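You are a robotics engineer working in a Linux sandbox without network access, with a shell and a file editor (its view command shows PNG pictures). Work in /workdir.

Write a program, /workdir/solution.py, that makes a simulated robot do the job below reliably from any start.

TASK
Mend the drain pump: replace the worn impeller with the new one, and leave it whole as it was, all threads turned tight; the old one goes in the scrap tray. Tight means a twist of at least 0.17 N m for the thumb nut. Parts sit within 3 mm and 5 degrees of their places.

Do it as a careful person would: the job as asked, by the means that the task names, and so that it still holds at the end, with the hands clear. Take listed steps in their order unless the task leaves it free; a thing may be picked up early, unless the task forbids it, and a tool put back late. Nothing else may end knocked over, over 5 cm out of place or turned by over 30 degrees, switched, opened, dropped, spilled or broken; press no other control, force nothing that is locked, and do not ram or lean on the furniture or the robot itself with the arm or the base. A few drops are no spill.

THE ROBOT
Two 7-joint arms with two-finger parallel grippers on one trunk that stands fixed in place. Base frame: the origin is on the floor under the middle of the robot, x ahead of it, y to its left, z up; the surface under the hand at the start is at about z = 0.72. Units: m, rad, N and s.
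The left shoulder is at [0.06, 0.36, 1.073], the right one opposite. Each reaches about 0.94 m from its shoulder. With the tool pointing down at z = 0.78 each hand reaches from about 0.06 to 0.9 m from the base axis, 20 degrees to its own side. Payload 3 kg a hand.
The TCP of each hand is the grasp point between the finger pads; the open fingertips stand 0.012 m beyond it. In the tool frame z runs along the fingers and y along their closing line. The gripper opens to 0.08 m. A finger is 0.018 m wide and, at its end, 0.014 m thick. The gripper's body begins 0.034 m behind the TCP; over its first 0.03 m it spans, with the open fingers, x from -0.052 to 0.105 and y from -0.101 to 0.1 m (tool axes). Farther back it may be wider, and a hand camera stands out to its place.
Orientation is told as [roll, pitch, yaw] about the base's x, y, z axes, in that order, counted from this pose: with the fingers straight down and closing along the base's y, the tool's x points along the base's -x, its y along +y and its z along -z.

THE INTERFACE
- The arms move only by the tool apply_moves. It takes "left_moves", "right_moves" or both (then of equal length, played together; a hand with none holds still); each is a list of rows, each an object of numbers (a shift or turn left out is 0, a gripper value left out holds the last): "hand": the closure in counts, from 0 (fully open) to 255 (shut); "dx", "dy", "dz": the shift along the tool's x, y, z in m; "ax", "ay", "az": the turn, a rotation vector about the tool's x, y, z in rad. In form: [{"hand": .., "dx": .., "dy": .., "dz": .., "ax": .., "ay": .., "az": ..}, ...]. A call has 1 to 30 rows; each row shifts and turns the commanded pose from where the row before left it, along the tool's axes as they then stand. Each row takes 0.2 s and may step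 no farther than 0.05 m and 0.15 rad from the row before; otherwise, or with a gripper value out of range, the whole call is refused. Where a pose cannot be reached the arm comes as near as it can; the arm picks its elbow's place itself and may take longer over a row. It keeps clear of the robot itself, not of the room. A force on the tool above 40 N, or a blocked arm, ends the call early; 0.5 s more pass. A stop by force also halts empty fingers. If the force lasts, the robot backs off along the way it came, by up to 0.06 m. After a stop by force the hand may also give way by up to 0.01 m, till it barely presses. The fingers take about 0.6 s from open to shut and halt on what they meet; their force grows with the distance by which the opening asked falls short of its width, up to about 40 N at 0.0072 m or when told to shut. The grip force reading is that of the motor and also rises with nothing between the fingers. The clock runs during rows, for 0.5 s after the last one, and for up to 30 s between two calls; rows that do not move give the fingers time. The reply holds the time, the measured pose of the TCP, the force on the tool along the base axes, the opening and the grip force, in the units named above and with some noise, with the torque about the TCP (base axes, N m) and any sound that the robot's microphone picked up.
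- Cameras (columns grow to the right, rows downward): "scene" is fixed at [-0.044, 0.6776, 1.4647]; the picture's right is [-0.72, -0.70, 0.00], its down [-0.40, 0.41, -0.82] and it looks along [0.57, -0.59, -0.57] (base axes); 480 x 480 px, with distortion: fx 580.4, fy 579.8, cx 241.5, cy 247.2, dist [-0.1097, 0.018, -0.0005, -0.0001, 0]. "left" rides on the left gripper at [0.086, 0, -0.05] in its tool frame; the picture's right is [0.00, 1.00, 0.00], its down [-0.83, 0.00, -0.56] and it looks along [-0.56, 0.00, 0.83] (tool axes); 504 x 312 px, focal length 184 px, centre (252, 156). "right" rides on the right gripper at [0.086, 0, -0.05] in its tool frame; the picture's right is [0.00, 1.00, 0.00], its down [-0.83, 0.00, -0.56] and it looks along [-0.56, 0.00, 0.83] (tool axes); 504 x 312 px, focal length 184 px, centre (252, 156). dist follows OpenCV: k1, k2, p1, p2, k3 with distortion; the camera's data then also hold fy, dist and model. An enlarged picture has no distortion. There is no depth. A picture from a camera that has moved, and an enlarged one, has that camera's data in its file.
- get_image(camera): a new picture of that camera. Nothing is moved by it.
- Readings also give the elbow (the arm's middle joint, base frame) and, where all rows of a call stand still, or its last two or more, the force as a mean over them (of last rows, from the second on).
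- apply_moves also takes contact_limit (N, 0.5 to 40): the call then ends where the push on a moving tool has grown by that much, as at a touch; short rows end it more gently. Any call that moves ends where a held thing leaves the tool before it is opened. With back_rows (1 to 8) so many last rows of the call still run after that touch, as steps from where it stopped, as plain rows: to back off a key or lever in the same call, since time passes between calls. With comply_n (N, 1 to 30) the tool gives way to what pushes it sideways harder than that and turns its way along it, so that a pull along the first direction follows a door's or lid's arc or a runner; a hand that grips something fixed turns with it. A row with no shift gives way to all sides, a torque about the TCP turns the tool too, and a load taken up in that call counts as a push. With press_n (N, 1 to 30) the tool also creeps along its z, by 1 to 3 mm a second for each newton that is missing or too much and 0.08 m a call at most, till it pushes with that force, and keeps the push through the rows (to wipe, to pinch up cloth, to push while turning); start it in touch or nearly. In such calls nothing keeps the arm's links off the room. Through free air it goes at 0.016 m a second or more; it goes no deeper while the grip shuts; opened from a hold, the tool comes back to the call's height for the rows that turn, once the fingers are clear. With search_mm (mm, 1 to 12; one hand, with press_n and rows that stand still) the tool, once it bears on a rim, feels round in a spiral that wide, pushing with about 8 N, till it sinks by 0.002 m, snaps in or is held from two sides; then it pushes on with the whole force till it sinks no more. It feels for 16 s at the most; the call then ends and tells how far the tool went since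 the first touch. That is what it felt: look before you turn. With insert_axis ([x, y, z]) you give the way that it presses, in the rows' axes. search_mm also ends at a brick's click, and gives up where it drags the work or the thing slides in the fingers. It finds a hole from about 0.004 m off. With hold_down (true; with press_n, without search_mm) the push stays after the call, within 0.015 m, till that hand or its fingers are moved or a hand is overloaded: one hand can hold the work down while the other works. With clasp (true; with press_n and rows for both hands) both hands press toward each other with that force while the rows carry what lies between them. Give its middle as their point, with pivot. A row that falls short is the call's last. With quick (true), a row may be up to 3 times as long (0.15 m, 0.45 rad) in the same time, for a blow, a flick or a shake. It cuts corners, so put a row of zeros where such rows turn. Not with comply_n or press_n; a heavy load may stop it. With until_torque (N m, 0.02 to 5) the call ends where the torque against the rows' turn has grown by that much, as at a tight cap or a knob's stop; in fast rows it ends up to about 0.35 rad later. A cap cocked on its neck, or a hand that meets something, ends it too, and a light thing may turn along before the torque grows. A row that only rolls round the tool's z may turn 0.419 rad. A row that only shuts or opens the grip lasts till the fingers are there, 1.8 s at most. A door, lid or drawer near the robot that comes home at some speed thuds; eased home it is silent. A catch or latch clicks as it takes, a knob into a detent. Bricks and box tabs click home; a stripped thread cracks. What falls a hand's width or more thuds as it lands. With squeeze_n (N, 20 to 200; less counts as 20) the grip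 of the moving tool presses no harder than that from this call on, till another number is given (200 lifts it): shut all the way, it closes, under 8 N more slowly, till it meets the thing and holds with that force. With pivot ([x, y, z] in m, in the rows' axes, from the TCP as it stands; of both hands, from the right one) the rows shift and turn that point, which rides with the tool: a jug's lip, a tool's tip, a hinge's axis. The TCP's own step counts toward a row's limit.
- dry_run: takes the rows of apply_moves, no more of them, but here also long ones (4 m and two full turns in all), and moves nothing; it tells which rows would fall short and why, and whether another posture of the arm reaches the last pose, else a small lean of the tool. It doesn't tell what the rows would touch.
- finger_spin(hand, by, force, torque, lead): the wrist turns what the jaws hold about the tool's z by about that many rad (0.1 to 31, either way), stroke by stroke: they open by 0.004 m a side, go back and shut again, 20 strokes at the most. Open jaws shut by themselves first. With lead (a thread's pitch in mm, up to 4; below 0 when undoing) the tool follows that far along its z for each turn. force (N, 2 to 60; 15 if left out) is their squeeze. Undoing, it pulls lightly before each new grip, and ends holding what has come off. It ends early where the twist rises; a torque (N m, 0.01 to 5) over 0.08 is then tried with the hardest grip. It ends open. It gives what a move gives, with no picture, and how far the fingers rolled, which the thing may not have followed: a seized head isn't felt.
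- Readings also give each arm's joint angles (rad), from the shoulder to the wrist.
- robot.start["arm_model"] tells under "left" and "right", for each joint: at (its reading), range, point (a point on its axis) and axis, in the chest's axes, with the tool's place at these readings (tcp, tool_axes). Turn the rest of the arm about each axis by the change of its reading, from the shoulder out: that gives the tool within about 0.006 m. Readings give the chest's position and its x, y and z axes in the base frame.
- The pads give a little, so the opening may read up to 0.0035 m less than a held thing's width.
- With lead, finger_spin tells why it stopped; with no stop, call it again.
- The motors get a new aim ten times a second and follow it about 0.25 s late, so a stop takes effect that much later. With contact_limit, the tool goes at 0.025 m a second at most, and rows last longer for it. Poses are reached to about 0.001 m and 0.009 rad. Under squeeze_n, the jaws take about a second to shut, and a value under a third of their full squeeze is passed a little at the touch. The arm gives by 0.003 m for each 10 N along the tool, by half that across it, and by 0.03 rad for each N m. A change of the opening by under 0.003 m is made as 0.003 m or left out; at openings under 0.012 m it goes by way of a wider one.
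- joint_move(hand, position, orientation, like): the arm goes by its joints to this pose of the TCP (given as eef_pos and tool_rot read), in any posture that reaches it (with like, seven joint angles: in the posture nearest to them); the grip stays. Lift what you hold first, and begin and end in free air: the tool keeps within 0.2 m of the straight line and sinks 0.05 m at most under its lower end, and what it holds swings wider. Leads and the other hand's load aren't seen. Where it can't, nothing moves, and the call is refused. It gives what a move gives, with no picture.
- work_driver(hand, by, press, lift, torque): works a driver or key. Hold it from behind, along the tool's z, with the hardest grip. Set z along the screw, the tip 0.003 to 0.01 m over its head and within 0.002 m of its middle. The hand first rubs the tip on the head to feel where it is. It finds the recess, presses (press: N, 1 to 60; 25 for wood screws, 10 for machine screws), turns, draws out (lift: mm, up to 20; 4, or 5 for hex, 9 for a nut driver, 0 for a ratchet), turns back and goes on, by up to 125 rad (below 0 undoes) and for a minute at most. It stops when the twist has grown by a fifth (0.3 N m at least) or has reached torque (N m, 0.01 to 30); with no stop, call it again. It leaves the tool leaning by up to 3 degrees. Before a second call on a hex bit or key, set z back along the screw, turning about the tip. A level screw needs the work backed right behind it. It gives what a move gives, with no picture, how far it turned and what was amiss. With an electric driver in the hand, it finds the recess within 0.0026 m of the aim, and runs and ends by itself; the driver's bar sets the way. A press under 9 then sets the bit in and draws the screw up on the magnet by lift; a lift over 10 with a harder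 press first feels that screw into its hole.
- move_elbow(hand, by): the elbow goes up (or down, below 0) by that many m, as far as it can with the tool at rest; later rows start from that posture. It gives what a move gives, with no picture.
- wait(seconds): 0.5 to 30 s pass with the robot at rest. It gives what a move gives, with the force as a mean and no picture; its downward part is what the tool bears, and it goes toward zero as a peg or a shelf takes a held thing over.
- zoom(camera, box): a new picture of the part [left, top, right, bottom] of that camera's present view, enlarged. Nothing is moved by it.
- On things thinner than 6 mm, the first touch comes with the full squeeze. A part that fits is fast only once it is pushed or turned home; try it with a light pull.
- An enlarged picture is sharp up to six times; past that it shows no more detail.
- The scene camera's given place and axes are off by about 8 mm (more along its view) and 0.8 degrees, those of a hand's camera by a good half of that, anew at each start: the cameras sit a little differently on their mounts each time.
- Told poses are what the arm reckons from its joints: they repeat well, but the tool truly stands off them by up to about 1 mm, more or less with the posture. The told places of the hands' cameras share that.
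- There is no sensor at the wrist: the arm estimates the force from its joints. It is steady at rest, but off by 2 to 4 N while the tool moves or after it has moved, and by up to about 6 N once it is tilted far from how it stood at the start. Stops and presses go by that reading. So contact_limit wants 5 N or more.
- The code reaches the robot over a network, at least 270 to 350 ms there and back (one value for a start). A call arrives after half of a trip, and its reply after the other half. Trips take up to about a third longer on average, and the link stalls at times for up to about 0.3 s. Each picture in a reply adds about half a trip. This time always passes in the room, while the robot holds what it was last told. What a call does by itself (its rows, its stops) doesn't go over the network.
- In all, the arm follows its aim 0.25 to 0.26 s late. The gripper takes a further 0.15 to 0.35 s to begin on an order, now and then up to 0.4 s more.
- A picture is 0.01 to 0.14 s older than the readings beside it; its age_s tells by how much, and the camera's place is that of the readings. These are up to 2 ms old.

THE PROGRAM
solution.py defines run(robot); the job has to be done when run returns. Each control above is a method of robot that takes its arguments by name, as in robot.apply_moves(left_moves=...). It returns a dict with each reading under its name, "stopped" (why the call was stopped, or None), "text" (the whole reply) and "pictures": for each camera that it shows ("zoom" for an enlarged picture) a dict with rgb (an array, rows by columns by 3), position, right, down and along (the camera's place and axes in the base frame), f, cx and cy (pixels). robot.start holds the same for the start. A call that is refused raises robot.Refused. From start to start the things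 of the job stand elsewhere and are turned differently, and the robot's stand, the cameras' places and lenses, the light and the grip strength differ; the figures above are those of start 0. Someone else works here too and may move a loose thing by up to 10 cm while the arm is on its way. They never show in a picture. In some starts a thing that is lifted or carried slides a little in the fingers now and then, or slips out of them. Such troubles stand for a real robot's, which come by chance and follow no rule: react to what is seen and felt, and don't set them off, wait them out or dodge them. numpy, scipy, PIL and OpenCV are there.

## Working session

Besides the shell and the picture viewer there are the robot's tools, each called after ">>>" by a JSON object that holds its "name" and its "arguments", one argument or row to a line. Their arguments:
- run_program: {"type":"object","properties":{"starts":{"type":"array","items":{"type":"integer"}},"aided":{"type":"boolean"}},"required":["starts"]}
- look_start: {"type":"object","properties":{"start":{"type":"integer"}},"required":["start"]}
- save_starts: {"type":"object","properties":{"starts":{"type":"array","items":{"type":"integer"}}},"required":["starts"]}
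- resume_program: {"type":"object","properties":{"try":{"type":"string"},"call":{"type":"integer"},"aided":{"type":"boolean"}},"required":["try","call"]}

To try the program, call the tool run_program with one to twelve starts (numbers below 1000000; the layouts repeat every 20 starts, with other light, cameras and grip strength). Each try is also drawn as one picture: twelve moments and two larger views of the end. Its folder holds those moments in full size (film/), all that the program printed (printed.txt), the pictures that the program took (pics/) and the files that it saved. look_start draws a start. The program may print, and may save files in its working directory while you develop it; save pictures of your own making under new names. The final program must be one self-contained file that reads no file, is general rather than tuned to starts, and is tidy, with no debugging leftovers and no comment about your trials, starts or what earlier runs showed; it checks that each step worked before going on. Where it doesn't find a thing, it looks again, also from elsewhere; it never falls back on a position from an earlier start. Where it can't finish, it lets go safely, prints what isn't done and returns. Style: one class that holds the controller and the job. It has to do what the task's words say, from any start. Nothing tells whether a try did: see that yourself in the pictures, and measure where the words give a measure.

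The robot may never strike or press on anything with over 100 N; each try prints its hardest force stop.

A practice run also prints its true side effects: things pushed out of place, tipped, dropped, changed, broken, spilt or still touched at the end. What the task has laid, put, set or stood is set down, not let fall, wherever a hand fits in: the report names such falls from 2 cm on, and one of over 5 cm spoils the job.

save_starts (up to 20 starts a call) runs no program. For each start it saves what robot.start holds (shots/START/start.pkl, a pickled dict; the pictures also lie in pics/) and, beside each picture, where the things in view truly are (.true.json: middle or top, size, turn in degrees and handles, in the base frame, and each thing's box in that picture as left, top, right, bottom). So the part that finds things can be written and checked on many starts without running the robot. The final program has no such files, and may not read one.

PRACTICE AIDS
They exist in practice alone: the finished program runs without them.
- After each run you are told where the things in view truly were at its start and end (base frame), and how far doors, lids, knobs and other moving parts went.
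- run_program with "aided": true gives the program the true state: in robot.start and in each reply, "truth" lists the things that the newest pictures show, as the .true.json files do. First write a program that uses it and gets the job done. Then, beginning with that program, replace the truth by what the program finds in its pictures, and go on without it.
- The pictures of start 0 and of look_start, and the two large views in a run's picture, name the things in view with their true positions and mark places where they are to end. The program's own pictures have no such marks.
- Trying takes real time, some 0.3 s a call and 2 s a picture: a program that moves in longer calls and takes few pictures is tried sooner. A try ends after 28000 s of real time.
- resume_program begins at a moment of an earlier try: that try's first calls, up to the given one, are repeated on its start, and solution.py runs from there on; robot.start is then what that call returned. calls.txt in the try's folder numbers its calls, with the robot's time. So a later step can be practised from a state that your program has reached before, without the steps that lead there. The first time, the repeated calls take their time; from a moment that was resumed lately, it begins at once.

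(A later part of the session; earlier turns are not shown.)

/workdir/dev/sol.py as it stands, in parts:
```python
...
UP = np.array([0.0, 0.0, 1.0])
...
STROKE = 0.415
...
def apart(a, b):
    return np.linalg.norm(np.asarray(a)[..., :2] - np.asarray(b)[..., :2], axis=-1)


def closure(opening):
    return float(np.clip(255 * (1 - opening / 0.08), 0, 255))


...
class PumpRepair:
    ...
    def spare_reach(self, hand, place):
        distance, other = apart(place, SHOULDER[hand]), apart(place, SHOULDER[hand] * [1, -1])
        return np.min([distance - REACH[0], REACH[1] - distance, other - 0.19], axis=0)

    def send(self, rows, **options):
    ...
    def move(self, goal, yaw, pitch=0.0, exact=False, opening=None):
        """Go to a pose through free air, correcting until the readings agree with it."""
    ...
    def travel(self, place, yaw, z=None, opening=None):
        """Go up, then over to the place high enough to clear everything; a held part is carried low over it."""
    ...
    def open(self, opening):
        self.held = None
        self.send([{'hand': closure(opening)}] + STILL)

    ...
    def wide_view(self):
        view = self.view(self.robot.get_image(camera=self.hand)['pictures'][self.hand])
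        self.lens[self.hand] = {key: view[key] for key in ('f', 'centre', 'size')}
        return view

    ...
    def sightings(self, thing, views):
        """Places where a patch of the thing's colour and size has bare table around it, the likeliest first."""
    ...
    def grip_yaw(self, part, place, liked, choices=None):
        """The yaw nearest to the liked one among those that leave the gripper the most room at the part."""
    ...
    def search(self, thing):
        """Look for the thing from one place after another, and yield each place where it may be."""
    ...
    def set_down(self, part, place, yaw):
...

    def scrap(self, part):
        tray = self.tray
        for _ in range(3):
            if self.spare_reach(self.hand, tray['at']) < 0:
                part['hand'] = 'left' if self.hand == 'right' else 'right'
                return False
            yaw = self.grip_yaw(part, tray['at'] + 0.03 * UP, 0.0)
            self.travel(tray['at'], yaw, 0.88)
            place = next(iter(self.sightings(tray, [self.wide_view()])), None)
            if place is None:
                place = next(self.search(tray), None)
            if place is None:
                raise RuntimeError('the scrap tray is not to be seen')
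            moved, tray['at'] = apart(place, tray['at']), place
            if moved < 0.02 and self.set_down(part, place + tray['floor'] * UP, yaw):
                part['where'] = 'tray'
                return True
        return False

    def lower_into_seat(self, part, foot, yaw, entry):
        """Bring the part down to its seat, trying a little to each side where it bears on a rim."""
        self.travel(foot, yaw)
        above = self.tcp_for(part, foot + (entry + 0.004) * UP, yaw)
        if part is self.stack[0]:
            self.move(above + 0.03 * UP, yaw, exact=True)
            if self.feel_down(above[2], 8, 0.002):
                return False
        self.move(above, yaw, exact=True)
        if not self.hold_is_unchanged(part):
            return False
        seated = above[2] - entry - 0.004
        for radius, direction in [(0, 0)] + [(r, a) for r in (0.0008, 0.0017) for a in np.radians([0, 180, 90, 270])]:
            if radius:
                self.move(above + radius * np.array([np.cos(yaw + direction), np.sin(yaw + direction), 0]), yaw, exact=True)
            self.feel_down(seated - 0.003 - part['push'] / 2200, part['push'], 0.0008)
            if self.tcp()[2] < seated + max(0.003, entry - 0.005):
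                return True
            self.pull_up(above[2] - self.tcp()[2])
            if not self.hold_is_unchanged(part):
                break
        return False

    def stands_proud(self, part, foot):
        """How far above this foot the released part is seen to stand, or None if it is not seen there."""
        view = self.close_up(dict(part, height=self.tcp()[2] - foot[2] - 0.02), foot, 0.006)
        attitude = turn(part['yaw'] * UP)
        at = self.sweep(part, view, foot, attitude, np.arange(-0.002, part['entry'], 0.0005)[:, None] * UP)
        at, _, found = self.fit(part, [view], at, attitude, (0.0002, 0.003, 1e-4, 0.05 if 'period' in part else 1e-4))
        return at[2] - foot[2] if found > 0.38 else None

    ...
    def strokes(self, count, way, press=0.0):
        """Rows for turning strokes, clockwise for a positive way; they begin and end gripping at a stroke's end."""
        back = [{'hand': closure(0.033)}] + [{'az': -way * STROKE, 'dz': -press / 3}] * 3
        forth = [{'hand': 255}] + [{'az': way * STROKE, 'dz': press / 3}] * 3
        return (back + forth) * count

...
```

```bash
cd /workdir; sed -n 900,1400p dev/sol.py; cat dev/tail.py; cat dev/x1.py
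```

```text
            if not self.comes_off():
                break
            self.send([{'dz': 0.003}])
        else:
            self.held = nut
            nut['where'] = 'hand'
            self.pull_up(0.014)
            return False
        self.open(0.033)
        self.move(foot + 0.0235 * UP, yaw - 1.5 * STROKE, exact=True)
        for _ in range((nut['strokes'] - 3) // 3):
            self.send(self.strokes(3, 1))
        self.open(nut['opening'])
        return True

    def tighten(self, nut):
        foot, yaw = nut['home']
        self.use(nut['hand'])
        if apart(self.tcp(), foot) > 0.003:
            self.travel(foot, yaw + 0.4, opening=nut['opening'])
            self.move(foot + 0.04 * UP, yaw + 0.4, exact=True)
            self.feel_down(foot[2] + 0.0235, 10, 0.003)
        firm = 0
        for torque in [0.36] * 7 + [0.27] * 3:
            self.move(foot + 0.0235 * UP, yaw + 0.4, exact=True)
            self.now = self.robot.finger_spin(hand=self.hand, by=0.8, torque=torque, force=60, lead=1.0)
            firm = firm + 1 if 'twist' in (self.now['stopped'] or '') else 0
            if firm == 2:
                break
        self.move(foot + 0.04 * UP, yaw, opening=nut['opening'])
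        proud = self.stands_proud(nut, foot)
        if firm < 2 or proud is None or proud > 0.0012:
            raise RuntimeError(f"{nut['name']} is not tight")

    # The job

    def bring(self, part, deliver):
        """Take the part from wherever it is and deliver it; after a mishap, set it down or find it and begin again."""
        for _ in range(7):
            try:
                if part['where'] == 'pump':
                    self.take_out(part)
                elif part is not self.held:
                    self.pick_up(part)
                if deliver(part):
                    return
                self.park(part, [part['hand']])
            except LookupError as mishap:
                print(f'Trying again: {mishap}.')
                if not self.held:
                    self.rise(CARRY)
        raise RuntimeError(f"the {part['name']} could not be handled")

    def swap_out_worn(self):
        worn = self.worn
        worn['hand'] = max(SHOULDER, key=lambda hand: min(self.spare_reach(hand, self.pump[hand][0]) * 4,
                                                          self.spare_reach(hand, self.tray['at']), 0.12) + 0.001 * SIDE[hand])
        worn['at'] = self.seat_of(worn)
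        self.bring(worn, self.scrap)

    def fit_new(self):
        shaft = self.stack[-1]['home'][0]
        self.new.update(hand=self.stack[-1]['hand'], home=(np.r_[shaft[:2], TABLE + self.new['seat']], self.worn['home'][1]))
        self.bring(self.new, self.refit)

    def steps(self):
        steps = [('find the pump, the new impeller and the scrap tray', self.survey, ())]
        steps += [(f"take off {part['name']}", self.bring, (part, self.park)) for part in self.nuts + self.stack]
        steps += [('scrap the worn impeller', self.swap_out_worn, ()), ('fit the new impeller', self.fit_new, ())]
        steps += [(f"refit {part['name']}", self.bring, (part, self.refit)) for part in self.stack[::-1] + self.nuts]
        steps += [(f"tighten {nut['name']}", self.tighten, (nut,)) for nut in self.nuts[::-1]]
        return steps

    def withdraw(self):
        """Set down whatever is still held and take the hand away."""
        try:
            if self.held:
                self.park(self.held)
            elif self.width() < 0.03:
                self.open(0.04)
            if self.pump:
                self.rest()
        except (LookupError, RuntimeError, self.robot.Refused) as trouble:
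            print(f'The hand could not be cleared: {trouble}.')

    def run(self):
        steps = self.steps()
        try:
            while steps:
                _, action, arguments = steps[0]
                action(*arguments)
                steps.pop(0)
            print('The pump is mended.')
        except (LookupError, RuntimeError, self.robot.Refused) as trouble:
            print(f'Stopped: {trouble}. Not done: ' + '; '.join(step[0] for step in steps) + '.')
        self.withdraw()


def run(robot):
    PumpRepair(robot).run()


# ---- development logging
import pickle, sys, time, traceback
LOG = open('log.txt', 'w')
def say(*a):
    print(*a, file=LOG, flush=True)
def r3(v, k=1000, n=1):
    return np.round(np.array(v, float) * k, n).tolist()
class Dev(PumpRepair):
    def __init__(s, robot):
        super().__init__(robot); s.saved = []; s.truth = {}; s.depth = 0; s.calls = 0; s.npic = 0
        outer = s
        class Proxy:
            Refused = robot.Refused
            def __getattr__(self, name):
                f = getattr(robot, name)
                def call(**k):
                    r = f(**k); outer.calls += 1
                    t = r.get('truth')
                    if isinstance(t, dict): t = t['things']
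                    if t is not None and name in ('zoom', 'get_image'): outer.truth = t
                    extra = [l for l in r['text'].split('\n') if l.startswith(('heard', 'stopped', 'fingers rolled'))]
                    if extra and name not in ('zoom', 'get_image'):
                        h = outer.hand
                        say('      !', '#%d' % outer.calls, name, ' | '.join(extra)[:130], r[h + '_eef_pos'], r[h + '_contact_force'], r[h + '_width'])
                    if name == 'finger_spin' or 'left the tool' in (r.get('stopped') or ''):
                        if name != 'finger_spin': robot.wait(seconds=1.5); outer.calls += 1
                        for cam in (outer.hand,) if name == 'finger_spin' else (outer.hand, 'scene'):
                            t = robot.get_image(camera=cam).get('truth') or []; outer.calls += 1
                            if isinstance(t, dict): t = t['things']
                            nm = 'nut' if name == 'finger_spin' else outer.held['name'].split()[1 if ' ' in outer.held['name'] else 0] if outer.held else '?'
                            say('        truth', [(x['centre'], x['yaw'], x['tilt']) for x in t if nm in x['name'] and 'centre' in x and (name != 'finger_spin' or apart(x['centre'], r[h + '_eef_pos']) < 0.02)])
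                    return r
                return call
        s.robot = Proxy()
    def view(s, picture):
        v = super().view(picture); s.npic += 1; v['n'] = s.npic; v['call'] = s.calls; v['truth'] = s.truth
        s.saved.append({k: (picture['rgb'] if k == 'rgb' else x) for k, x in v.items() if k != 'smooth'})
        return v
    def fit(s, shape, views, origin, attitude, doubt, *a, **k):
        o, A, q = super().fit(shape, views, origin, attitude, doubt, *a, **k)
        who = sys._getframe(1).f_code.co_name
        s.saved[views[-1]['n'] - 1].setdefault('fits', []).append(dict(name=shape.get('name', 'pump'), who=who, views=[v['n'] for v in views], o0=origin, A0=attitude, doubt=doubt, o=o, A=A, q=q))
        tr = [t for t in views[-1]['truth'] if 'centre' in t and apart(t['centre'], o) < 0.025 and t['name'].split()[-1] in shape.get('name', '')]
        say('      fit', who, 'pic', views[-1]['n'], '#%d' % views[-1]['call'], r3(o), 'd', r3(o - origin, n=2), 'yaw %.1f lean %.1f q %.2f' % (np.degrees(heading(A)), np.degrees(lean(A)), q),
            [(t['centre'], t['yaw'], t['tilt']) for t in tr[:1]] or '')
        return o, A, q
    def steps(s):
        def wrap(name, f):
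            def g(*a):
                say('==', name, 't', s.now['time'], '#%d' % s.calls)
                pickle.dump({k: v for k, v in s.__dict__.items() if k not in ('robot', 'saved', 'now', 'truth')}, open('state_%d.pkl' % s.calls, 'wb')) if 0 else None
                return f(*a)
            return g
        return [(n, wrap(n, f), a) for n, f, a in super().steps()]
def trace(name):
    f = getattr(PumpRepair, name)
    def g(s, *a, **k):
        try:
            r = f(s, *a, **k)
        except Exception as e:
            say('   ', name, 'raised', repr(e), '#%d' % s.calls); raise
        h = s.hand
        short = lambda x: x['name'] if isinstance(x, dict) and 'name' in x else r3(x, 1, 4) if isinstance(x, (np.ndarray, float)) else '..' if isinstance(x, (list, dict)) and len(str(x)) > 150 else x
        say('   ', name, h, [short(x) for x in a], '->', short(r), 'tcp', r3(s.tcp()), 'yaw %.1f' % np.degrees(s.angles()[2]), 'F', s.now[h + '_contact_force'], 'w', s.width(), 'g', s.now[h + '_gripper_force'],
            ('off ' + str(r3(s.held['offset'], n=2))) if name in ('note_hold',) else '')
        return r
    setattr(Dev, name, g)
for n in TRACE if 'TRACE' in globals() else ('note_hold', 'feel_down', 'hold_is_unchanged', 'stands_proud', 'parking_place', 'sightings', 'set_down', 'unscrew', 'screw_on', 'pull_up', 'travel'):
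    trace(n)
def run(robot):
    d = Dev(robot)
    try:
        d.run()
    except Exception:
        traceback.print_exc(file=sys.stdout); say(traceback.format_exc())
    say('end', d.now['time'], 'pics', d.npic, 'cpu %.0f' % time.process_time())
    for v in d.saved:
        v['rgb'] = cv2.imencode('.jpg', v['rgb'], [1, 97, cv2.IMWRITE_JPEG_SAMPLING_FACTOR, cv2.IMWRITE_JPEG_SAMPLING_FACTOR_444])[1]
    pickle.dump(dict(views=d.saved, mount=d.mount, pump=d.pump, free=d.free, ground=d.ground, greenness=d.greenness, things=d.things), open('data.pkl', 'wb'))

import os, re
START = int(re.findall(r'start(\d+)', os.getcwd())[-1]) if 'start' in os.getcwd() else None
class Exp(Dev):
    def nutyaw(s, nut):
        s.robot.get_image(camera=s.hand)
        return [t['yaw'] for t in s.truth if 'nut' in t['name'] and apart(t['centre'], nut['at']) < 0.01]
    def torque_test(s, nut):
        s.use(nut['hand']); yaw = s.measure(nut, s.nut_yaw(nut, s.hand)); foot = nut['at'].copy(); foot[2] = 0.792; P = foot + 0.0235 * UP
        s.feel_down(P[2], 10, 0.003)
        def L(tag): say('  X', nut['name'], s.hand, tag, s.nutyaw(nut), 'g', s.now[s.hand + '_gripper_force'], 'T', s.now[s.hand + '_wrist_torque'][2], (s.now['stopped'] or '')[:40])
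        def at(y): s.open(0.034); s.move(P, y, exact=True)
        def spin(**k): at(yaw + 0.4); s.now = s.robot.finger_spin(hand=s.hand, by=0.8, lead=1.0, **k); L('spin %s' % k)
        def loosen(): at(yaw + 1.5 * STROKE); s.send(s.strokes(1, -1) + STILL, squeeze_n=200); L('loosened')
        L('start'); loosen()
        spin(force=3); spin(force=3)
        for q in (0.17, 0.25, 0.36): spin(force=60, torque=q)
        loosen(); at(yaw - 1.5 * STROKE)
        for n, q in ((2, 20), (3, 20), (1, 30), (1, 200), (2, 200)):
            s.send(s.strokes(n, 1) + STILL, squeeze_n=q); L('strokes %d %d' % (n, q))
        loosen()
        for q in (0.17, 0.17, 0.3, 0.3):
            at(yaw + 0.6); s.send([{'hand': 255}] + STILL, squeeze_n=200); s.send([{'az': 0.05}] * 24 + STILL, until_torque=q); L('until %.2f turned %.0f' % (q, np.degrees(yaw + 0.6 - s.angles()[2])))
        s.open(0.038); s.move(foot + 0.04 * UP, yaw); s.rise(CARRY)
    def drop_test(s, part):
        if part is s.worn: part['at'] = s.seat_of(part)
        s.take_out(part)
        place, yaw = s.parking_place(part, {s.hand}); start = s.tcp(); d = s.rng.uniform(0.004, 0.085 if 'stud' not in part else 0.035)
        way = (place - start) * [1, 1, 0]; way /= np.linalg.norm(way)
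        if 'stud' in part:
            a = s.rng.uniform(0, 6.28); way = np.array([np.cos(a), np.sin(a), 0])
        s.travel(start + 0.001 * way, s.angles()[2]); z = s.tcp()[2]
        if 'stud' in part and apart(start + d * way, s.pump['left'][0]) < 0.052: z = 0.888; s.rise(z)
        rows = s.rows(np.r_[(start + (d + 0.012) * way)[:2], z], s.angles()); k = max(len(rows) - 4, 0); rows[k]['hand'] = closure(part['opening'])
        s.held = None; s.now = s.robot.apply_moves(**{s.hand + '_moves': rows + STILL}); s.robot.wait(seconds=3); here = s.tcp(); s.open(0.08)
        key = part['name'].split()[1] if ' ' in part['name'] else part['name']; key = 'worn' if part is s.worn else key; T = None; first = s.npic + 1
        def get():
            c = [t for t in s.truth if key in t['name'] and 'centre' in t and not any(apart(t['centre'], o['at']) < 0.004 for o in s.nuts if o is not part and 'stud' in part)]
            return min(c, key=lambda t: apart(t['centre'], here)) if c else None
        easy = s.easy_yaw(here)
        for z, sw in ((0.98, 0.8), (0.98, -1.3), (0.98, 2.4)):
            s.move([*here[:2], z], easy + sw * SIDE[s.hand]); s.wide_view(); T = get() or T
        if T:
            c = np.array(T['centre']); part['at'] = np.r_[c[:2], T['foot_top_z'][0]]
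            if s.spare_reach(s.hand, c) > 0 and read_map(s.ground, c[None])[0] < 0.02:
                for z, sw in ((0.92, 2.0), (0.92, 0.0), (0.92, -2.0)):
                    s.move([*c[:2], z], s.easy_yaw(c) + sw * SIDE[s.hand]); s.close_up(dict(radius=part['radius'], height=part['height']), part['at'], 0.015); s.wide_view()
        s.saved[first - 1]['drop'] = dict(name=part['name'], truth=T, pics=list(range(first, s.npic + 1)), here=here)
        say('  D', part['name'], 'off %.0f' % (d * 1000), T and (r3(np.array(T['centre']) - s.pump['left'][0], n=0), 'r %.0f' % (1000 * apart(T['centre'], s.pump['left'][0])), 'from drop %.0f' % (1000 * apart(T['centre'], here)), T['yaw'], T['tilt'], T['foot_top_z']))
        part['where'] = 'table' if T else 'gone'
        if T and 'stud' not in part and T['foot_top_z'][0] > 0.74: raise RuntimeError('on the pump')
    def steps(s):
        s.rng = np.random.default_rng(int(1e6 * abs(s.now['left_eef_pos'][0] + s.now['right_eef_pos'][1]) + s.now['pictures']['left']['rgb'].sum()))
        first = [('survey', s.survey, ())]
        if MODE == 'torque': return first + [('t', s.torque_test, (n,)) for n in s.nuts]
        s.worn['hand'] = 'left'
        return first + [('d', s.drop_test, (p,)) for p in s.nuts + s.stack + [s.worn]]
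Dev = Exp
```

```bash
cd /workdir; ls runs | tail -20; for d in runs/026_*; do echo $d; grep "  X" $d/log.txt | grep -E "strokes|spin" | awk '{$1="";print}' | cut -c1-130 | grep -E "strokes 3 20|strokes 1 30|strokes 2 200|0.17|0.36"; done | head -120
```

```text
023_start8
024_start0
024_start12
024_start13
024_start7
025_start0
025_start1
025_start10
025_start11
025_start14
025_start2
025_start3
025_start4
025_start5
025_start6
025_start8
025_start9
026_start10
026_start11
026_start5
runs/026_start10
 thumb nut 1 left spin {'force': 60, 'torque': 0.17} [-120.0] g 0.0 T 0.03 the twist at the wrist rose to the torqu
 thumb nut 1 left spin {'force': 60, 'torque': 0.36} [-177.0] g 0.0 T 0.0 the twist at the wrist rose to the torqu
 thumb nut 1 left strokes 3 20 [-149.0] g 18.5 T 0.04
 thumb nut 1 left strokes 1 30 [-176.0] g 26.8 T -0.15
 thumb nut 1 left strokes 2 200 [157.0] g 37.4 T 0.04
 thumb nut 2 left spin {'force': 60, 'torque': 0.17} [-109.0] g 0.0 T 0.13 the twist at the wrist rose to the torqu
 thumb nut 2 left spin {'force': 60, 'torque': 0.36} [-166.0] g 0.0 T 0.15
 thumb nut 2 left strokes 3 20 [-137.0] g 18.2 T 0.39
 thumb nut 2 left strokes 1 30 [-168.0] g 28.0 T 0.28
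 thumb nut 2 left strokes 2 200 [174.0] g 36.7 T 0.41
 thumb nut 3 right spin {'force': 60, 'torque': 0.17} [-88.0] g 0.0 T 0.12 the twist at the wrist rose to the torqu
 thumb nut 3 right spin {'force': 60, 'torque': 0.36} [-153.0] g 0.0 T 0.1
 thumb nut 3 right strokes 3 20 [-124.0] g 18.8 T 0.27
 thumb nut 3 right strokes 1 30 [-151.0] g 30.5 T 0.1
 thumb nut 3 right strokes 2 200 [-170.0] g 36.9 T 0.4
runs/026_start11
 thumb nut 1 right spin {'force': 60, 'torque': 0.17} [-120.0] g 0.1 T 0.11 the twist at the wrist rose to the torqu
 thumb nut 1 right spin {'force': 60, 'torque': 0.25} [-145.0] g 0.2 T 0.17 the twist at the wrist rose to the torqu
 thumb nut 1 right spin {'force': 60, 'torque': 0.36} [-171.0] g 0.1 T 0.05 the twist at the wrist rose to the torqu
 thumb nut 1 right strokes 3 20 [-159.0] g 18.8 T -0.12
 thumb nut 1 right strokes 1 30 [-174.0] g 24.0 T -0.05
 thumb nut 1 right strokes 2 200 [153.0] g 42.1 T -0.09
 thumb nut 2 left spin {'force': 60, 'torque': 0.17} [-88.0] g 0.1 T 0.01 the twist at the wrist rose to the torqu
 thumb nut 2 left spin {'force': 60, 'torque': 0.36} [-146.0] g 0.0 T 0.01 the twist at the wrist rose to the torqu
 thumb nut 2 left strokes 3 20 [-123.0] g 19.0 T 0.02
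 thumb nut 2 left strokes 1 30 [-137.0] g 24.0 T 0.15
 thumb nut 2 left strokes 2 200 [-177.0] g 42.2 T 0.05
 thumb nut 3 right spin {'force': 60, 'torque': 0.17} [-93.0] g 0.1 T 0.11 the twist at the wrist rose to the torqu
 thumb nut 3 right spin {'force': 60, 'torque': 0.36} [-153.0] g 0.1 T 0.17
 thumb nut 3 right strokes 3 20 [-121.0] g 17.6 T 0.37
 thumb nut 3 right strokes 1 30 [-135.0] g 22.9 T 0.25
 thumb nut 3 right strokes 2 200 [-170.0] g 42.1 T 0.29
runs/026_start5
 thumb nut 1 left spin {'force': 60, 'torque': 0.17} [-114.0] g 0.1 T 0.06 the twist at the wrist rose to the torqu
 thumb nut 1 left spin {'force': 60, 'torque': 0.36} [-172.0] g 0.0 T 0.03 the twist at the wrist rose to the torqu
 thumb nut 1 left strokes 3 20 [-164.0] g 19.0 T 0.09
 thumb nut 1 left strokes 1 30 [164.0] g 32.0 T -0.03
 thumb nut 1 left strokes 2 200 [162.0] g 31.9 T 0.08
 thumb nut 2 left spin {'force': 60, 'torque': 0.17} [-122.0] g 0.0 T 0.03 the twist at the wrist rose to the torqu
 thumb nut 2 left spin {'force': 60, 'torque': 0.36} [-154.0] g 0.3 T 0.12
 thumb nut 2 left strokes 3 20 [-144.0] g 19.4 T -0.02
 thumb nut 2 left strokes 1 30 [-176.0] g 32.3 T -0.2
 thumb nut 2 left strokes 2 200 [-178.0] g 32.5 T -0.09
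 thumb nut 3 right spin {'force': 60, 'torque': 0.17} [-99.0] g 0.1 T -0.05 the twist at the wrist rose to the torqu
 thumb nut 3 right spin {'force': 60, 'torque': 0.36} [-154.0] g 0.0 T -0.21
 thumb nut 3 right strokes 3 20 [-137.0] g 17.3 T -0.29
 thumb nut 3 right strokes 1 30 [-166.0] g 32.1 T -0.05
 thumb nut 3 right strokes 2 200 [-169.0] g 32.0 T -0.13
```

```bash
cd /workdir; ls runs/025_start1; cat runs/025_start1/printed.txt | tail -30; grep -n "finger_spin" -A1 runs/025_start1/log.txt | head -60
```

```text
calls.txt
data.pkl
film
film.png
log.txt
pics
printed.txt
solution.py
Trying again: the left hand was stopped on its way.
The pump is mended.
263:      ! #606 finger_spin fingers rolled: 0.803 [0.3598, 0.028, 0.815] [0.1, -1.7, -0.4] 0.0376
264-        truth [([0.36, 0.028, 0.801], -66.0, 0)]
265:      ! #610 finger_spin fingers rolled: 0.436 | stopped: the twist at the wrist rose to the torque asked for [0.3596, 0.0277, 0.8152] [-0.3, -3.7, -1.0] 0.0376
266-        truth [([0.36, 0.028, 0.801], -84.0, 0)]
267:      ! #613 finger_spin fingers rolled: 0.035 | stopped: the twist at the wrist rose to the torque asked for [0.36, 0.028, 0.815] [-2.1, -2.3, 0.5] 0.0376
268-        truth [([0.36, 0.028, 0.801], -89.0, 0)]
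--
274:      ! #628 finger_spin fingers rolled: 0.419 | stopped: the twist at the wrist rose to the torque asked for [0.3602, 0.1312, 0.8163] [-1.1, 0.5, 0.4] 0.0372
275-        truth [([0.36, 0.132, 0.801], -83.0, 0)]
276:      ! #631 finger_spin fingers rolled: 0.017 | stopped: the twist at the wrist rose to the torque asked for [0.36, 0.1315, 0.8152] [0.4, 1.5, 1.4] 0.0366
277-        truth [([0.36, 0.132, 0.801], -83.0, 0)]
--
283:      ! #650 finger_spin fingers rolled: 0.175 | stopped: the twist at the wrist rose to the torque asked for [0.4505, 0.0798, 0.8161] [-0.8, 1.5, 1.2] 0.0372
284-        truth [([0.45, 0.08, 0.801], 179.0, 0)]
285:      ! #653 finger_spin fingers rolled: 0.175 | stopped: the twist at the wrist rose to the torque asked for [0.4506, 0.0798, 0.816] [0.3, 0.9, 0.1] 0.0372
286-        truth [([0.45, 0.08, 0.801], 179.0, 0)]
```

```bash
cd /workdir; for s in 3 10; do echo start $s; sed -n '/tighten thumb nut 3/,$p' runs/025_start$s/log.txt | cut -c1-190 | grep -v "^    travel" | tail -40; done
```

```text
start 3
== tighten thumb nut 3 t 1739.4 #635
      ! #641 finger_spin fingers rolled: 0.541 | stopped: the twist at the wrist rose to the torque asked for [0.4095, 0.078, 0.8163] [-1.5, -0.3, -0.6] 0.0364
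        truth [([0.41, 0.078, 0.801], -82.0, 0)]
      ! #644 finger_spin fingers rolled: 0.017 | stopped: the twist at the wrist rose to the torque asked for [0.4097, 0.0784, 0.8152] [-0.4, -1.1, 0.4] 0.0375
        truth [([0.41, 0.078, 0.801], -85.0, 0)]
      fit stands_proud pic 84 #647 [409.5, 78.1, 792.2] d [-0.07, 0.0, 0.19] yaw -95.7 lean 0.0 q 0.90 [([0.41, 0.078, 0.801], -85.0, 0)]
    stands_proud right ['thumb nut 3', [0.4096, 0.0781, 0.792]] -> 0.0002 tcp [409.9, 78.0, 831.9] yaw 60.5 F [-0.8, -0.5, -0.7] w 0.0375 g 0.1 
== tighten thumb nut 2 t 1782.3 #647
    feel_down left [0.8155, 10, 0.003] -> False tcp [410.2, 181.6, 815.4] yaw -37.0 F [-3.3, 1.8, 0.8] w 0.0378 g 0.1 
      ! #661 finger_spin fingers rolled: 0.593 | stopped: the twist at the wrist rose to the torque asked for [0.4109, 0.1815, 0.8158] [-2.2, 2.0, 0.7] 0.0375
        truth [([0.41, 0.182, 0.801], -91.0, 0)]
      ! #666 finger_spin fingers rolled: 0.175 | stopped: the twist at the wrist rose to the torque asked for [0.4108, 0.1816, 0.8148] [-2.7, 2.0, -0.5] 0.0375
        truth [([0.41, 0.182, 0.801], -93.0, 0)]
      fit stands_proud pic 85 #669 [410.9, 181.7, 791.8] d [-0.18, -0.01, 0.3] yaw -20.6 lean 0.0 q 0.85 [([0.41, 0.182, 0.801], -93.0, 0)]
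    stands_proud left ['thumb nut 2', [0.411, 0.1817, 0.792]] -> -0.0002 tcp [410.9, 182.0, 831.8] yaw -60.4 F [-2.4, 0.8, -1.4] w 0.0375 g 0.1 
== tighten thumb nut 1 t 1846.2 #669
    feel_down left [0.8155, 10, 0.003] -> False tcp [500.8, 130.1, 815.8] yaw -157.4 F [-0.7, 1.1, 1.2] w 0.0375 g 0.1 
      ! #675 finger_spin fingers rolled: 0.489 | stopped: the twist at the wrist rose to the torque asked for [0.5013, 0.1302, 0.8164] [-0.3, 0.4, -0.2] 0.0375
        truth [([0.5, 0.13, 0.801], -166.0, 0)]
      ! #683 finger_spin fingers rolled: 0.803 [0.5009, 0.13, 0.8156] [-2.1, 1.9, -0.9] 0.0378
        truth [([0.5, 0.13, 0.801], -166.0, 0)]
      ! #689 finger_spin fingers rolled: 0.803 [0.5013, 0.1298, 0.8157] [-1.8, 1.8, -0.6] 0.0378
        truth [([0.5, 0.13, 0.801], -166.0, 0)]
      ! #692 finger_spin fingers rolled: 0.803 [0.5007, 0.13, 0.8155] [-2.4, 1.0, -0.4] 0.0378
        truth [([0.5, 0.13, 0.801], -166.0, 0)]
      ! #700 finger_spin fingers rolled: 0.803 [0.5008, 0.1301, 0.8156] [-0.8, 3.0, 0.3] 0.0375
        truth [([0.5, 0.13, 0.801], -167.0, 0)]
      ! #708 finger_spin fingers rolled: 0.803 [0.5005, 0.1302, 0.8165] [-2.7, -0.2, -2.0] 0.0375
        truth [([0.5, 0.13, 0.801], -167.0, 0)]
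      ! #712 finger_spin fingers rolled: 0.803 [0.5005, 0.1301, 0.8156] [-2.3, -0.6, -1.1] 0.037
        truth [([0.5, 0.13, 0.801], -167.0, 0)]
      ! #720 finger_spin fingers rolled: 0.803 [0.5007, 0.13, 0.8154] [-1.9, 0.7, -0.4] 0.037
        truth [([0.5, 0.13, 0.801], -167.0, 0)]
      ! #726 finger_spin fingers rolled: 0.803 [0.5014, 0.1301, 0.8153] [-0.4, 0.9, -1.4] 0.0378
        truth [([0.5, 0.13, 0.801], -168.0, 0)]
      ! #731 finger_spin fingers rolled: 0.803 [0.5006, 0.1303, 0.8154] [-0.1, 1.6, 0.6] 0.037
        truth [([0.5, 0.13, 0.801], -168.0, 0)]
      fit stands_proud pic 86 #734 [501.0, 129.9, 792.3] d [0.05, -0.19, 0.34] yaw 144.1 lean 0.0 q 0.93 [([0.5, 0.13, 0.801], -168.0, 0)]
    stands_proud left ['thumb nut 1', [0.5009, 0.1301, 0.792]] -> 0.0003 tcp [500.7, 130.2, 832.0] yaw -180.2 F [-0.5, -0.4, -1.8] w 0.037 g 0.1 
end 2045.1 pics 86 cpu 11
start 10
        truth [([0.36, 0.078, 0.801], -86.0, 0)]
      fit stands_proud pic 88 #608 [360.5, 78.0, 791.3] d [0.07, -0.12, 0.25] yaw -95.5 lean 0.0 q 0.82 [([0.36, 0.078, 0.801], -86.0, 0)]
    stands_proud right ['thumb nut 3', [0.3605, 0.0781, 0.792]] -> -0.0007 tcp [360.3, 77.8, 831.9] yaw 60.1 F [-0.9, -2.0, -0.4] w 0.0372 g 0.1 
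== tighten thumb nut 2 t 1722.0 #608
    feel_down left [0.8155, 10, 0.003] -> False tcp [360.0, 182.2, 815.4] yaw -37.6 F [-2.9, 0.7, 1.7] w 0.0379 g 0.1 
      ! #625 finger_spin fingers rolled: 0.803 [0.3597, 0.1813, 0.8162] [-1.7, 1.7, 0.8] 0.0374
        truth [([0.36, 0.182, 0.801], -72.0, 0)]
      ! #633 finger_spin fingers rolled: 0.803 [0.3594, 0.1816, 0.8155] [-1.4, 0.2, 1.2] 0.0377
        truth [([0.36, 0.182, 0.801], -72.0, 0)]
      ! #636 finger_spin fingers rolled: 0.349 | stopped: the twist at the wrist rose to the torque asked for [0.3599, 0.1814, 0.8161] [-0.8, 0.7, -1.0] 0.0374
        truth [([0.36, 0.182, 0.801], -72.0, 0)]
      ! #640 finger_spin fingers rolled: 0.349 | stopped: the twist at the wrist rose to the torque asked for [0.3597, 0.1817, 0.8154] [-1.3, -0.7, 2.1] 0.0377
        truth [([0.36, 0.182, 0.801], -72.0, 0)]
      fit stands_proud pic 89 #643 [359.6, 181.8, 792.3] d [-0.02, 0.04, 0.29] yaw 24.2 lean 0.0 q 0.89 [([0.36, 0.182, 0.801], -72.0, 0)]
    stands_proud left ['thumb nut 2', [0.3596, 0.1817, 0.792]] -> 0.0003 tcp [359.6, 181.7, 831.6] yaw -60.2 F [-0.1, -0.1, 0.5] w 0.0377 g 0.0 
== tighten thumb nut 1 t 1834.2 #643
    feel_down left [0.8155, 10, 0.003] -> False tcp [450.0, 128.9, 815.2] yaw -157.4 F [-2.5, 0.5, 3.9] w 0.0377 g 0.0 
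      ! #656 finger_spin fingers rolled: 0.803 [0.4491, 0.1294, 0.8158] [-2.7, 0.2, 1.5] 0.0372
        truth [([0.45, 0.13, 0.801], -165.0, 0)]
      ! #664 finger_spin fingers rolled: 0.803 [0.4503, 0.1289, 0.8159] [-0.8, 0.1, 1.8] 0.0374
        truth [([0.45, 0.13, 0.801], -165.0, 0)]
      ! #672 finger_spin fingers rolled: 0.803 [0.45, 0.129, 0.8161] [-1.4, -0.3, -0.1] 0.0374
        truth [([0.45, 0.13, 0.801], -165.0, 0)]
      ! #680 finger_spin fingers rolled: 0.803 [0.4503, 0.129, 0.816] [-1.9, 1.2, 1.2] 0.0374
        truth [([0.45, 0.13, 0.801], -165.0, 0)]
      ! #688 finger_spin fingers rolled: 0.803 [0.4497, 0.1293, 0.8161] [-1.4, 1.6, 0.7] 0.0374
        truth [([0.45, 0.13, 0.801], -165.0, 0)]
      ! #692 finger_spin fingers rolled: 0.803 [0.45, 0.1292, 0.8164] [-0.8, 1.5, 0.9] 0.0374
        truth [([0.45, 0.13, 0.801], -166.0, 0)]
      ! #695 finger_spin fingers rolled: 0.349 | stopped: the twist at the wrist rose to the torque asked for [0.4499, 0.1292, 0.8156] [-0.8, 1.0, -0.2] 0.0377
        truth [([0.45, 0.13, 0.801], -166.0, 0)]
      ! #703 finger_spin fingers rolled: 0.803 [0.4492, 0.1294, 0.816] [-2.3, 0.3, -0.4] 0.0374
        truth [([0.45, 0.13, 0.801], -166.0, 0)]
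      ! #711 finger_spin fingers rolled: 0.017 | stopped: the twist at the wrist rose to the torque asked for [0.4506, 0.1296, 0.8159] [-1.9, 1.5, 0.3] 0.0374
        truth [([0.45, 0.13, 0.801], -166.0, 0)]
      ! #714 finger_spin fingers rolled: 0.803 [0.4493, 0.1293, 0.8162] [-1.6, 1.5, 1.1] 0.0365
        truth [([0.45, 0.13, 0.801], -166.0, 0)]
      fit stands_proud pic 90 #717 [449.8, 128.9, 791.9] d [0.05, -0.15, -0.08] yaw 144.4 lean 0.0 q 0.85 [([0.45, 0.13, 0.801], -166.0, 0)]
    stands_proud left ['thumb nut 1', [0.4497, 0.1291, 0.792]] -> -0.0001 tcp [450.2, 129.6, 831.8] yaw -180.5 F [-2.0, 0.6, 1.1] w 0.0365 g 0.2 
end 2043.6 pics 90 cpu 11
```

```bash
cd /workdir; cp dev/sol.py dev/sol_v3.py; python3 - <<'EOF'
p='dev/sol.py'; s=open(p).read()
old=s[s.index("        firm = 0\n        for torque in"):s.index("    # The job")]
new='''        firm = 0
        for _ in range(5):
            self.move(foot + 0.0235 * UP, yaw - 1.5 * STROKE, exact=True)
            self.send(self.strokes(2, 1) + [{'hand': closure(nut['opening'])}], squeeze_n=36)
            self.move(foot + 0.0235 * UP, yaw + 0.4, exact=True)
            self.now = self.robot.finger_spin(hand=self.hand, by=0.8, torque=0.2, force=36, lead=1.0)
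            firm += 'twist' in (self.now['stopped'] or '')
            if firm == 2:
                break
        self.move(foot + 0.04 * UP, yaw, opening=nut['opening'])
        proud = self.stands_proud(nut, foot)
        if proud is None or proud > 0.0012:
            raise RuntimeError(f"{nut['name']} is not down on the cover")
        if not firm:
            print(f"The twist of {nut['name']} was not felt.")

'''
s=s.replace(old,new)
s=s.replace('''            self.travel(foot, yaw + 0.4, opening=nut['opening'])
            self.move(foot + 0.04 * UP, yaw + 0.4, exact=True)
''','''            self.travel(foot, yaw, opening=nut['opening'])
            self.move(foot + 0.04 * UP, yaw, exact=True)
''')
old=s[s.index("    def scrap(self, part):"):s.index("    def lower_into_seat")]
new='''    def find_tray(self):
        """Look for the tray again; tells how far it is from where it was thought to be."""
        tray = self.tray
        place = next(iter(self.sightings(tray, [self.wide_view()])), None)
        if place is None:
            place = next(self.search(tray), None)
        if place is None:
            raise RuntimeError('the scrap tray is not to be seen')
        moved, tray['at'] = apart(place, tray['at']), place
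        return moved

    def scrap(self, part):
        tray = self.tray
        for _ in range(3):
            if self.spare_reach(self.hand, tray['at']) < 0:
                part['hand'] = 'left' if self.hand == 'right' else 'right'
                return False
            yaw = self.grip_yaw(part, tray['at'] + 0.03 * UP, 0.0)
            self.travel(tray['at'], yaw, 0.88)
            if self.find_tray() < 0.02 and self.set_down(part, tray['at'] + tray['floor'] * UP, yaw):
                part['where'] = 'tray'
                if self.find_tray() > 0.025:
                    raise LookupError('the scrap tray has moved')
                return True
        return False

'''
s=s.replace(old,new)
open(p,'w').write(s)
EOF
grep -n "43\|stopped" runs/026_start5/log.txt | head -20
```

```text
6:    sightings right ['new impeller', '..'] -> [array([0.468, 0.062, 0.72 ]), array([ 0.412, -0.074,  0.72 ]), array([ 0.436, -0.138,  0.72 ])] tcp [415.7, 113.3, 970.3] yaw 221.4 F [-0.4, 1.5, 0.5] w 0.08 g 0.0 
20:      ! #81 finger_spin fingers rolled: 0.279 | stopped: the twist at the wrist rose to the torque asked for [0.4503, 0.1303, 0.8151] [0.7, 2.2, 0.3] 0.038
26:      ! #96 finger_spin fingers rolled: 0.419 | stopped: the twist at the wrist rose to the torque asked for [0.4501, 0.1304, 0.8162] [-0.9, 1.0, -1.3] 0.0375
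36:      ! #142 apply_moves stopped in row 2 (left hand): the torque grew by the amount asked; the commanded pose is now the measured one [0.4505, 0.1306, 0.8156] [0.7, 0.8, -0.8] 0.0235
37:  X thumb nut 1 left until 0.17 turned 2 [-133.0] g 32.1 T -0.15 stopped in row 2 (left hand): the torque
38:      ! #151 apply_moves stopped in row 2 (left hand): the torque grew by the amount asked; the commanded pose is now the measured one [0.4507, 0.1306, 0.8153] [1.8, 1.4, -0.8] 0.0235
39:  X thumb nut 1 left until 0.17 turned 1 [-132.0] g 32.5 T -0.12 stopped in row 2 (left hand): the torque
40:      ! #161 apply_moves stopped in row 5 (left hand): the torque grew by the amount asked; the commanded pose is now the measured one [0.4499, 0.1303, 0.8154] [2.3, 0.1, 0.1] 0.0235
41:  X thumb nut 1 left until 0.30 turned 10 [-140.0] g 31.6 T 0.01 stopped in row 5 (left hand): the torque
42:      ! #171 apply_moves stopped in row 4 (left hand): the torque grew by the amount asked; the commanded pose is now the measured one [0.4512, 0.1311, 0.8154] [2.0, -1.0, 1.0] 0.0235
43:  X thumb nut 1 left until 0.30 turned 8 [-140.0] g 31.7 T -0.05 stopped in row 4 (left hand): the torque
49:      ! #190 apply_moves stopped in row 5 (left hand): the force on the tool passed its limit at 43 N (the readings are from after the stop); the commanded [0.3601, 0.1814, 0.8161] [0.6, 0.1, 1.0] 0.0238
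50:  X thumb nut 2 left loosened [-90.0] g 31.5 T 0.05 stopped in row 5 (left hand): the force 
54:      ! #204 finger_spin fingers rolled: 0.576 | stopped: it turns too hard, or the strokes slip, at about 0.38 N m [0.36, 0.1824, 0.8158] [0.1, 0.7, 1.1] 0.038
57:      ! #210 finger_spin fingers rolled: 0.035 | stopped: the twist at the wrist rose to the torque asked for [0.3601, 0.1823, 0.8153] [-1.0, -0.3, 0.5] 0.0375
60:      ! #220 finger_spin fingers rolled: 0.035 | stopped: the twist at the wrist rose to the torque asked for [0.3594, 0.1829, 0.8164] [-0.8, 1.0, -0.8] 0.0372
73:      ! #272 apply_moves stopped in row 2 (left hand): the torque grew by the amount asked; the commanded pose is now the measured one [0.3602, 0.1822, 0.815] [-0.8, 0.2, 2.2] 0.0235
74:  X thumb nut 2 left until 0.17 turned 1 [-131.0] g 31.6 T -0.03 stopped in row 2 (left hand): the torque
75:      ! #282 apply_moves stopped in row 2 (left hand): the torque grew by the amount asked; the commanded pose is now the measured one [0.3601, 0.1822, 0.8148] [-0.2, -0.1, 1.5] 0.0235
76:  X thumb nut 2 left until 0.17 turned 1 [-132.0] g 32.1 T 0.09 stopped in row 2 (left hand): the torque
```

```bash
cd /workdir; for d in runs/024_start0 runs/025_start0 runs/025_start6; do echo $d; grep -n -B6 -A2 "left the tool" $d/log.txt | cut -c1-210; done
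```

```text
runs/024_start0
58-    feel_down left [0.8287, 10, 0.003] -> False tcp [390.3, 130.6, 828.8] yaw 0.4 F [0.4, 1.6, -0.2] w 0.0725 g 0.2 
59-      fit note_hold pic 33 #226 [389.4, 130.8, 787.4] d [-0.18, -0.0, 0.21] yaw -0.2 lean 0.0 q 0.66 [([0.405, 0.131, 0.822], -90.0, 0)]
60-      fit look_at_hold pic 33 #226 [389.2, 130.8, 787.6] d [-0.19, -0.03, 0.19] yaw -0.3 lean 0.2 q 0.70 [([0.405, 0.131, 0.822], -90.0, 0)]
61-    note_hold left ['cover', 0.0003] -> None tcp [390.3, 130.7, 828.8] yaw 0.4 F [0.4, 1.4, -0.5] w 0.0496 g 40.4 off [0.75, 0.0, 41.43]
62-    pull_up left [0.03] -> True tcp [390.2, 129.9, 858.2] yaw 0.4 F [1.2, 2.2, -1.9] w 0.0499 g 40.2 
63-    parking_place left ['cover', {'left'}] -> (array([ 0.304, -0.206,  0.72 ]), np.float64(0.0)) tcp [390.2, 129.9, 858.2] yaw 0.4 F [1.2, 2.2, -1.9] w 0.0499 g 40.2 
64:      ! #228 apply_moves stopped in row 4 (left hand): the held thing left the tool; the commanded pose is now the measured one [0.3895, 0.1308, 0.9002] [1.6, 2.4, -0.4] 0.0397
65-    sightings left ['cover', '..'] -> [array([ 0.324, -0.002,  0.72 ]), array([0.248, 0.002, 0.72 ]), array([0.528, 0.246, 0.72 ])] tcp [440.0, 130.9, 1000.0] yaw -40.2 F [-0.2, 2.0, -0.4] w 0.0 g 31.2 
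66-      fit measure pic 36 #234 [315.7, 10.0, 720.0] d [-0.26, 0.03, -0.01] yaw 0.0 lean 0.0 q 0.14 
runs/025_start0
runs/025_start6
83-    feel_down left [0.8335, 10, 0.003] -> False tcp [440.4, 180.3, 834.2] yaw -0.1 F [-0.8, 2.3, -1.7] w 0.034 g 0.1 
84-      fit note_hold pic 36 #256 [440.4, 180.2, 787.0] d [0.05, 0.12, 0.05] yaw -0.4 lean 0.0 q 0.79 [([0.44, 0.18, 0.81], -90.0, 0)]
85-      fit look_at_hold pic 36 #256 [440.7, 179.9, 786.9] d [0.33, -0.24, -0.14] yaw -0.3 lean 0.7 q 0.85 [([0.44, 0.18, 0.81], -90.0, 0)]
86-    note_hold left ['strainer', 0.0003] -> None tcp [440.3, 180.3, 834.2] yaw -0.1 F [-0.9, 2.4, -1.8] w 0.0148 g 18.0 off [0.02, 0.12, 47.16]
87-    pull_up left [0.026] -> True tcp [440.3, 180.2, 860.1] yaw -0.1 F [0.3, 1.5, -0.8] w 0.0148 g 18.3 
88-    parking_place left ['strainer', {'left'}] -> (array([0.496, 0.298, 0.72 ]), np.float64(-1.5707963267948966)) tcp [440.3, 180.2, 860.1] yaw -0.1 F [0.3, 1.5, -0.8] w 0.0148 g 18.3 
89:      ! #259 apply_moves heard: thud | stopped in row 14 (left hand): the held thing left the tool; the commanded pose is now the measured one [0.4868, 0.2792, 0.8674] [-0.4, 1.8, -0.3] 0.0049
90-        truth [([0.482, 0.269, 0.742], -148.0, 0)]
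91-        truth [([0.482, 0.269, 0.742], -148.0, 0)]
--
217-      fit measure pic 70 #472 [484.5, 430.0, 720.1] d [0.04, -0.01, 0.05] yaw -0.4 lean 0.0 q 0.76 [([0.499, 0.43, 0.755], -90.0, 0)]
218-      fit measure pic 71 #479 [484.4, 430.1, 720.2] d [-0.06, 0.11, 0.17] yaw -0.3 lean 0.0 q 0.76 [([0.499, 0.43, 0.755], -90.0, 0)]
219-    feel_down left [0.7615, 10, 0.003] -> False tcp [484.5, 430.1, 761.9] yaw 0.0 F [-0.5, 2.0, -0.7] w 0.0719 g 0.2 
220-      fit note_hold pic 72 #488 [484.4, 430.1, 720.4] d [-0.0, -0.07, 0.26] yaw -0.2 lean 0.0 q 0.75 [([0.499, 0.43, 0.755], -90.0, 0)]
221-      fit look_at_hold pic 72 #488 [484.2, 430.1, 720.7] d [-0.19, -0.04, 0.24] yaw -0.4 lean 0.1 q 0.74 [([0.499, 0.43, 0.755], -90.0, 0)]
222-    note_hold left ['cover', 0.0003] -> None tcp [484.4, 430.0, 761.9] yaw 0.0 F [0.0, 2.1, -1.2] w 0.05 g 37.7 off [0.05, -0.07, 41.47]
223:      ! #489 apply_moves stopped in row 6 (left hand): the held thing left the tool; the commanded pose is now the measured one [0.4841, 0.4303, 0.8274] [-0.2, 1.5, -0.3] 0.0231
224-        truth [([0.519, 0.448, 0.755], -92.0, 0)]
225-        truth [([0.519, 0.448, 0.755], -92.0, 0)]
--
279-      fit measure pic 89 #641 [305.1, 262.0, 719.9] d [0.03, 0.21, -0.05] yaw -95.8 lean 0.0 q 0.92 [([0.305, 0.262, 0.729], -71.0, 0)]
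280-      fit measure pic 90 #643 [305.2, 262.0, 719.4] d [0.08, 0.05, -0.56] yaw -95.8 lean 0.0 q 0.86 [([0.305, 0.262, 0.729], -71.0, 0)]
281-    feel_down right [0.7385, 10, 0.003] -> False tcp [304.3, 262.2, 738.5] yaw 0.0 F [1.2, -1.5, 2.7] w 0.0379 g 0.0 
282-      fit note_hold pic 91 #646 [305.0, 262.2, 719.5] d [-0.11, -0.16, 0.07] yaw -95.8 lean 0.0 q 0.85 [([0.305, 0.262, 0.729], -71.0, 0)]
283-      fit look_at_hold pic 91 #646 [304.6, 262.2, 720.0] d [-0.44, -0.02, 0.52] yaw -95.8 lean 1.2 q 0.94 [([0.305, 0.262, 0.729], -71.0, 0)]
284-    note_hold right ['thumb nut 3', 0.0003] -> None tcp [304.4, 262.3, 738.6] yaw 0.0 F [1.2, -0.9, 2.8] w 0.0238 g 28.1 off [-0.61, -0.16, 19.09]
285:      ! #647 apply_moves stopped in row 4 (right hand): the held thing left the tool; the commanded pose is now the measured one [0.3047, 0.2622, 0.7811] [0.3, -1.0, 1.2] 0.0161
286-        truth [([0.5, 0.18, 0.801], 177.0, 0), ([0.41, 0.232, 0.801], -55.0, 0), ([0.305, 0.261, 0.729], -74.0, 0)]
287-        truth [([0.5, 0.18, 0.801], 177.0, 0), ([0.41, 0.232, 0.801], -55.0, 0), ([0.305, 0.261, 0.729], -74.0, 0)]
```

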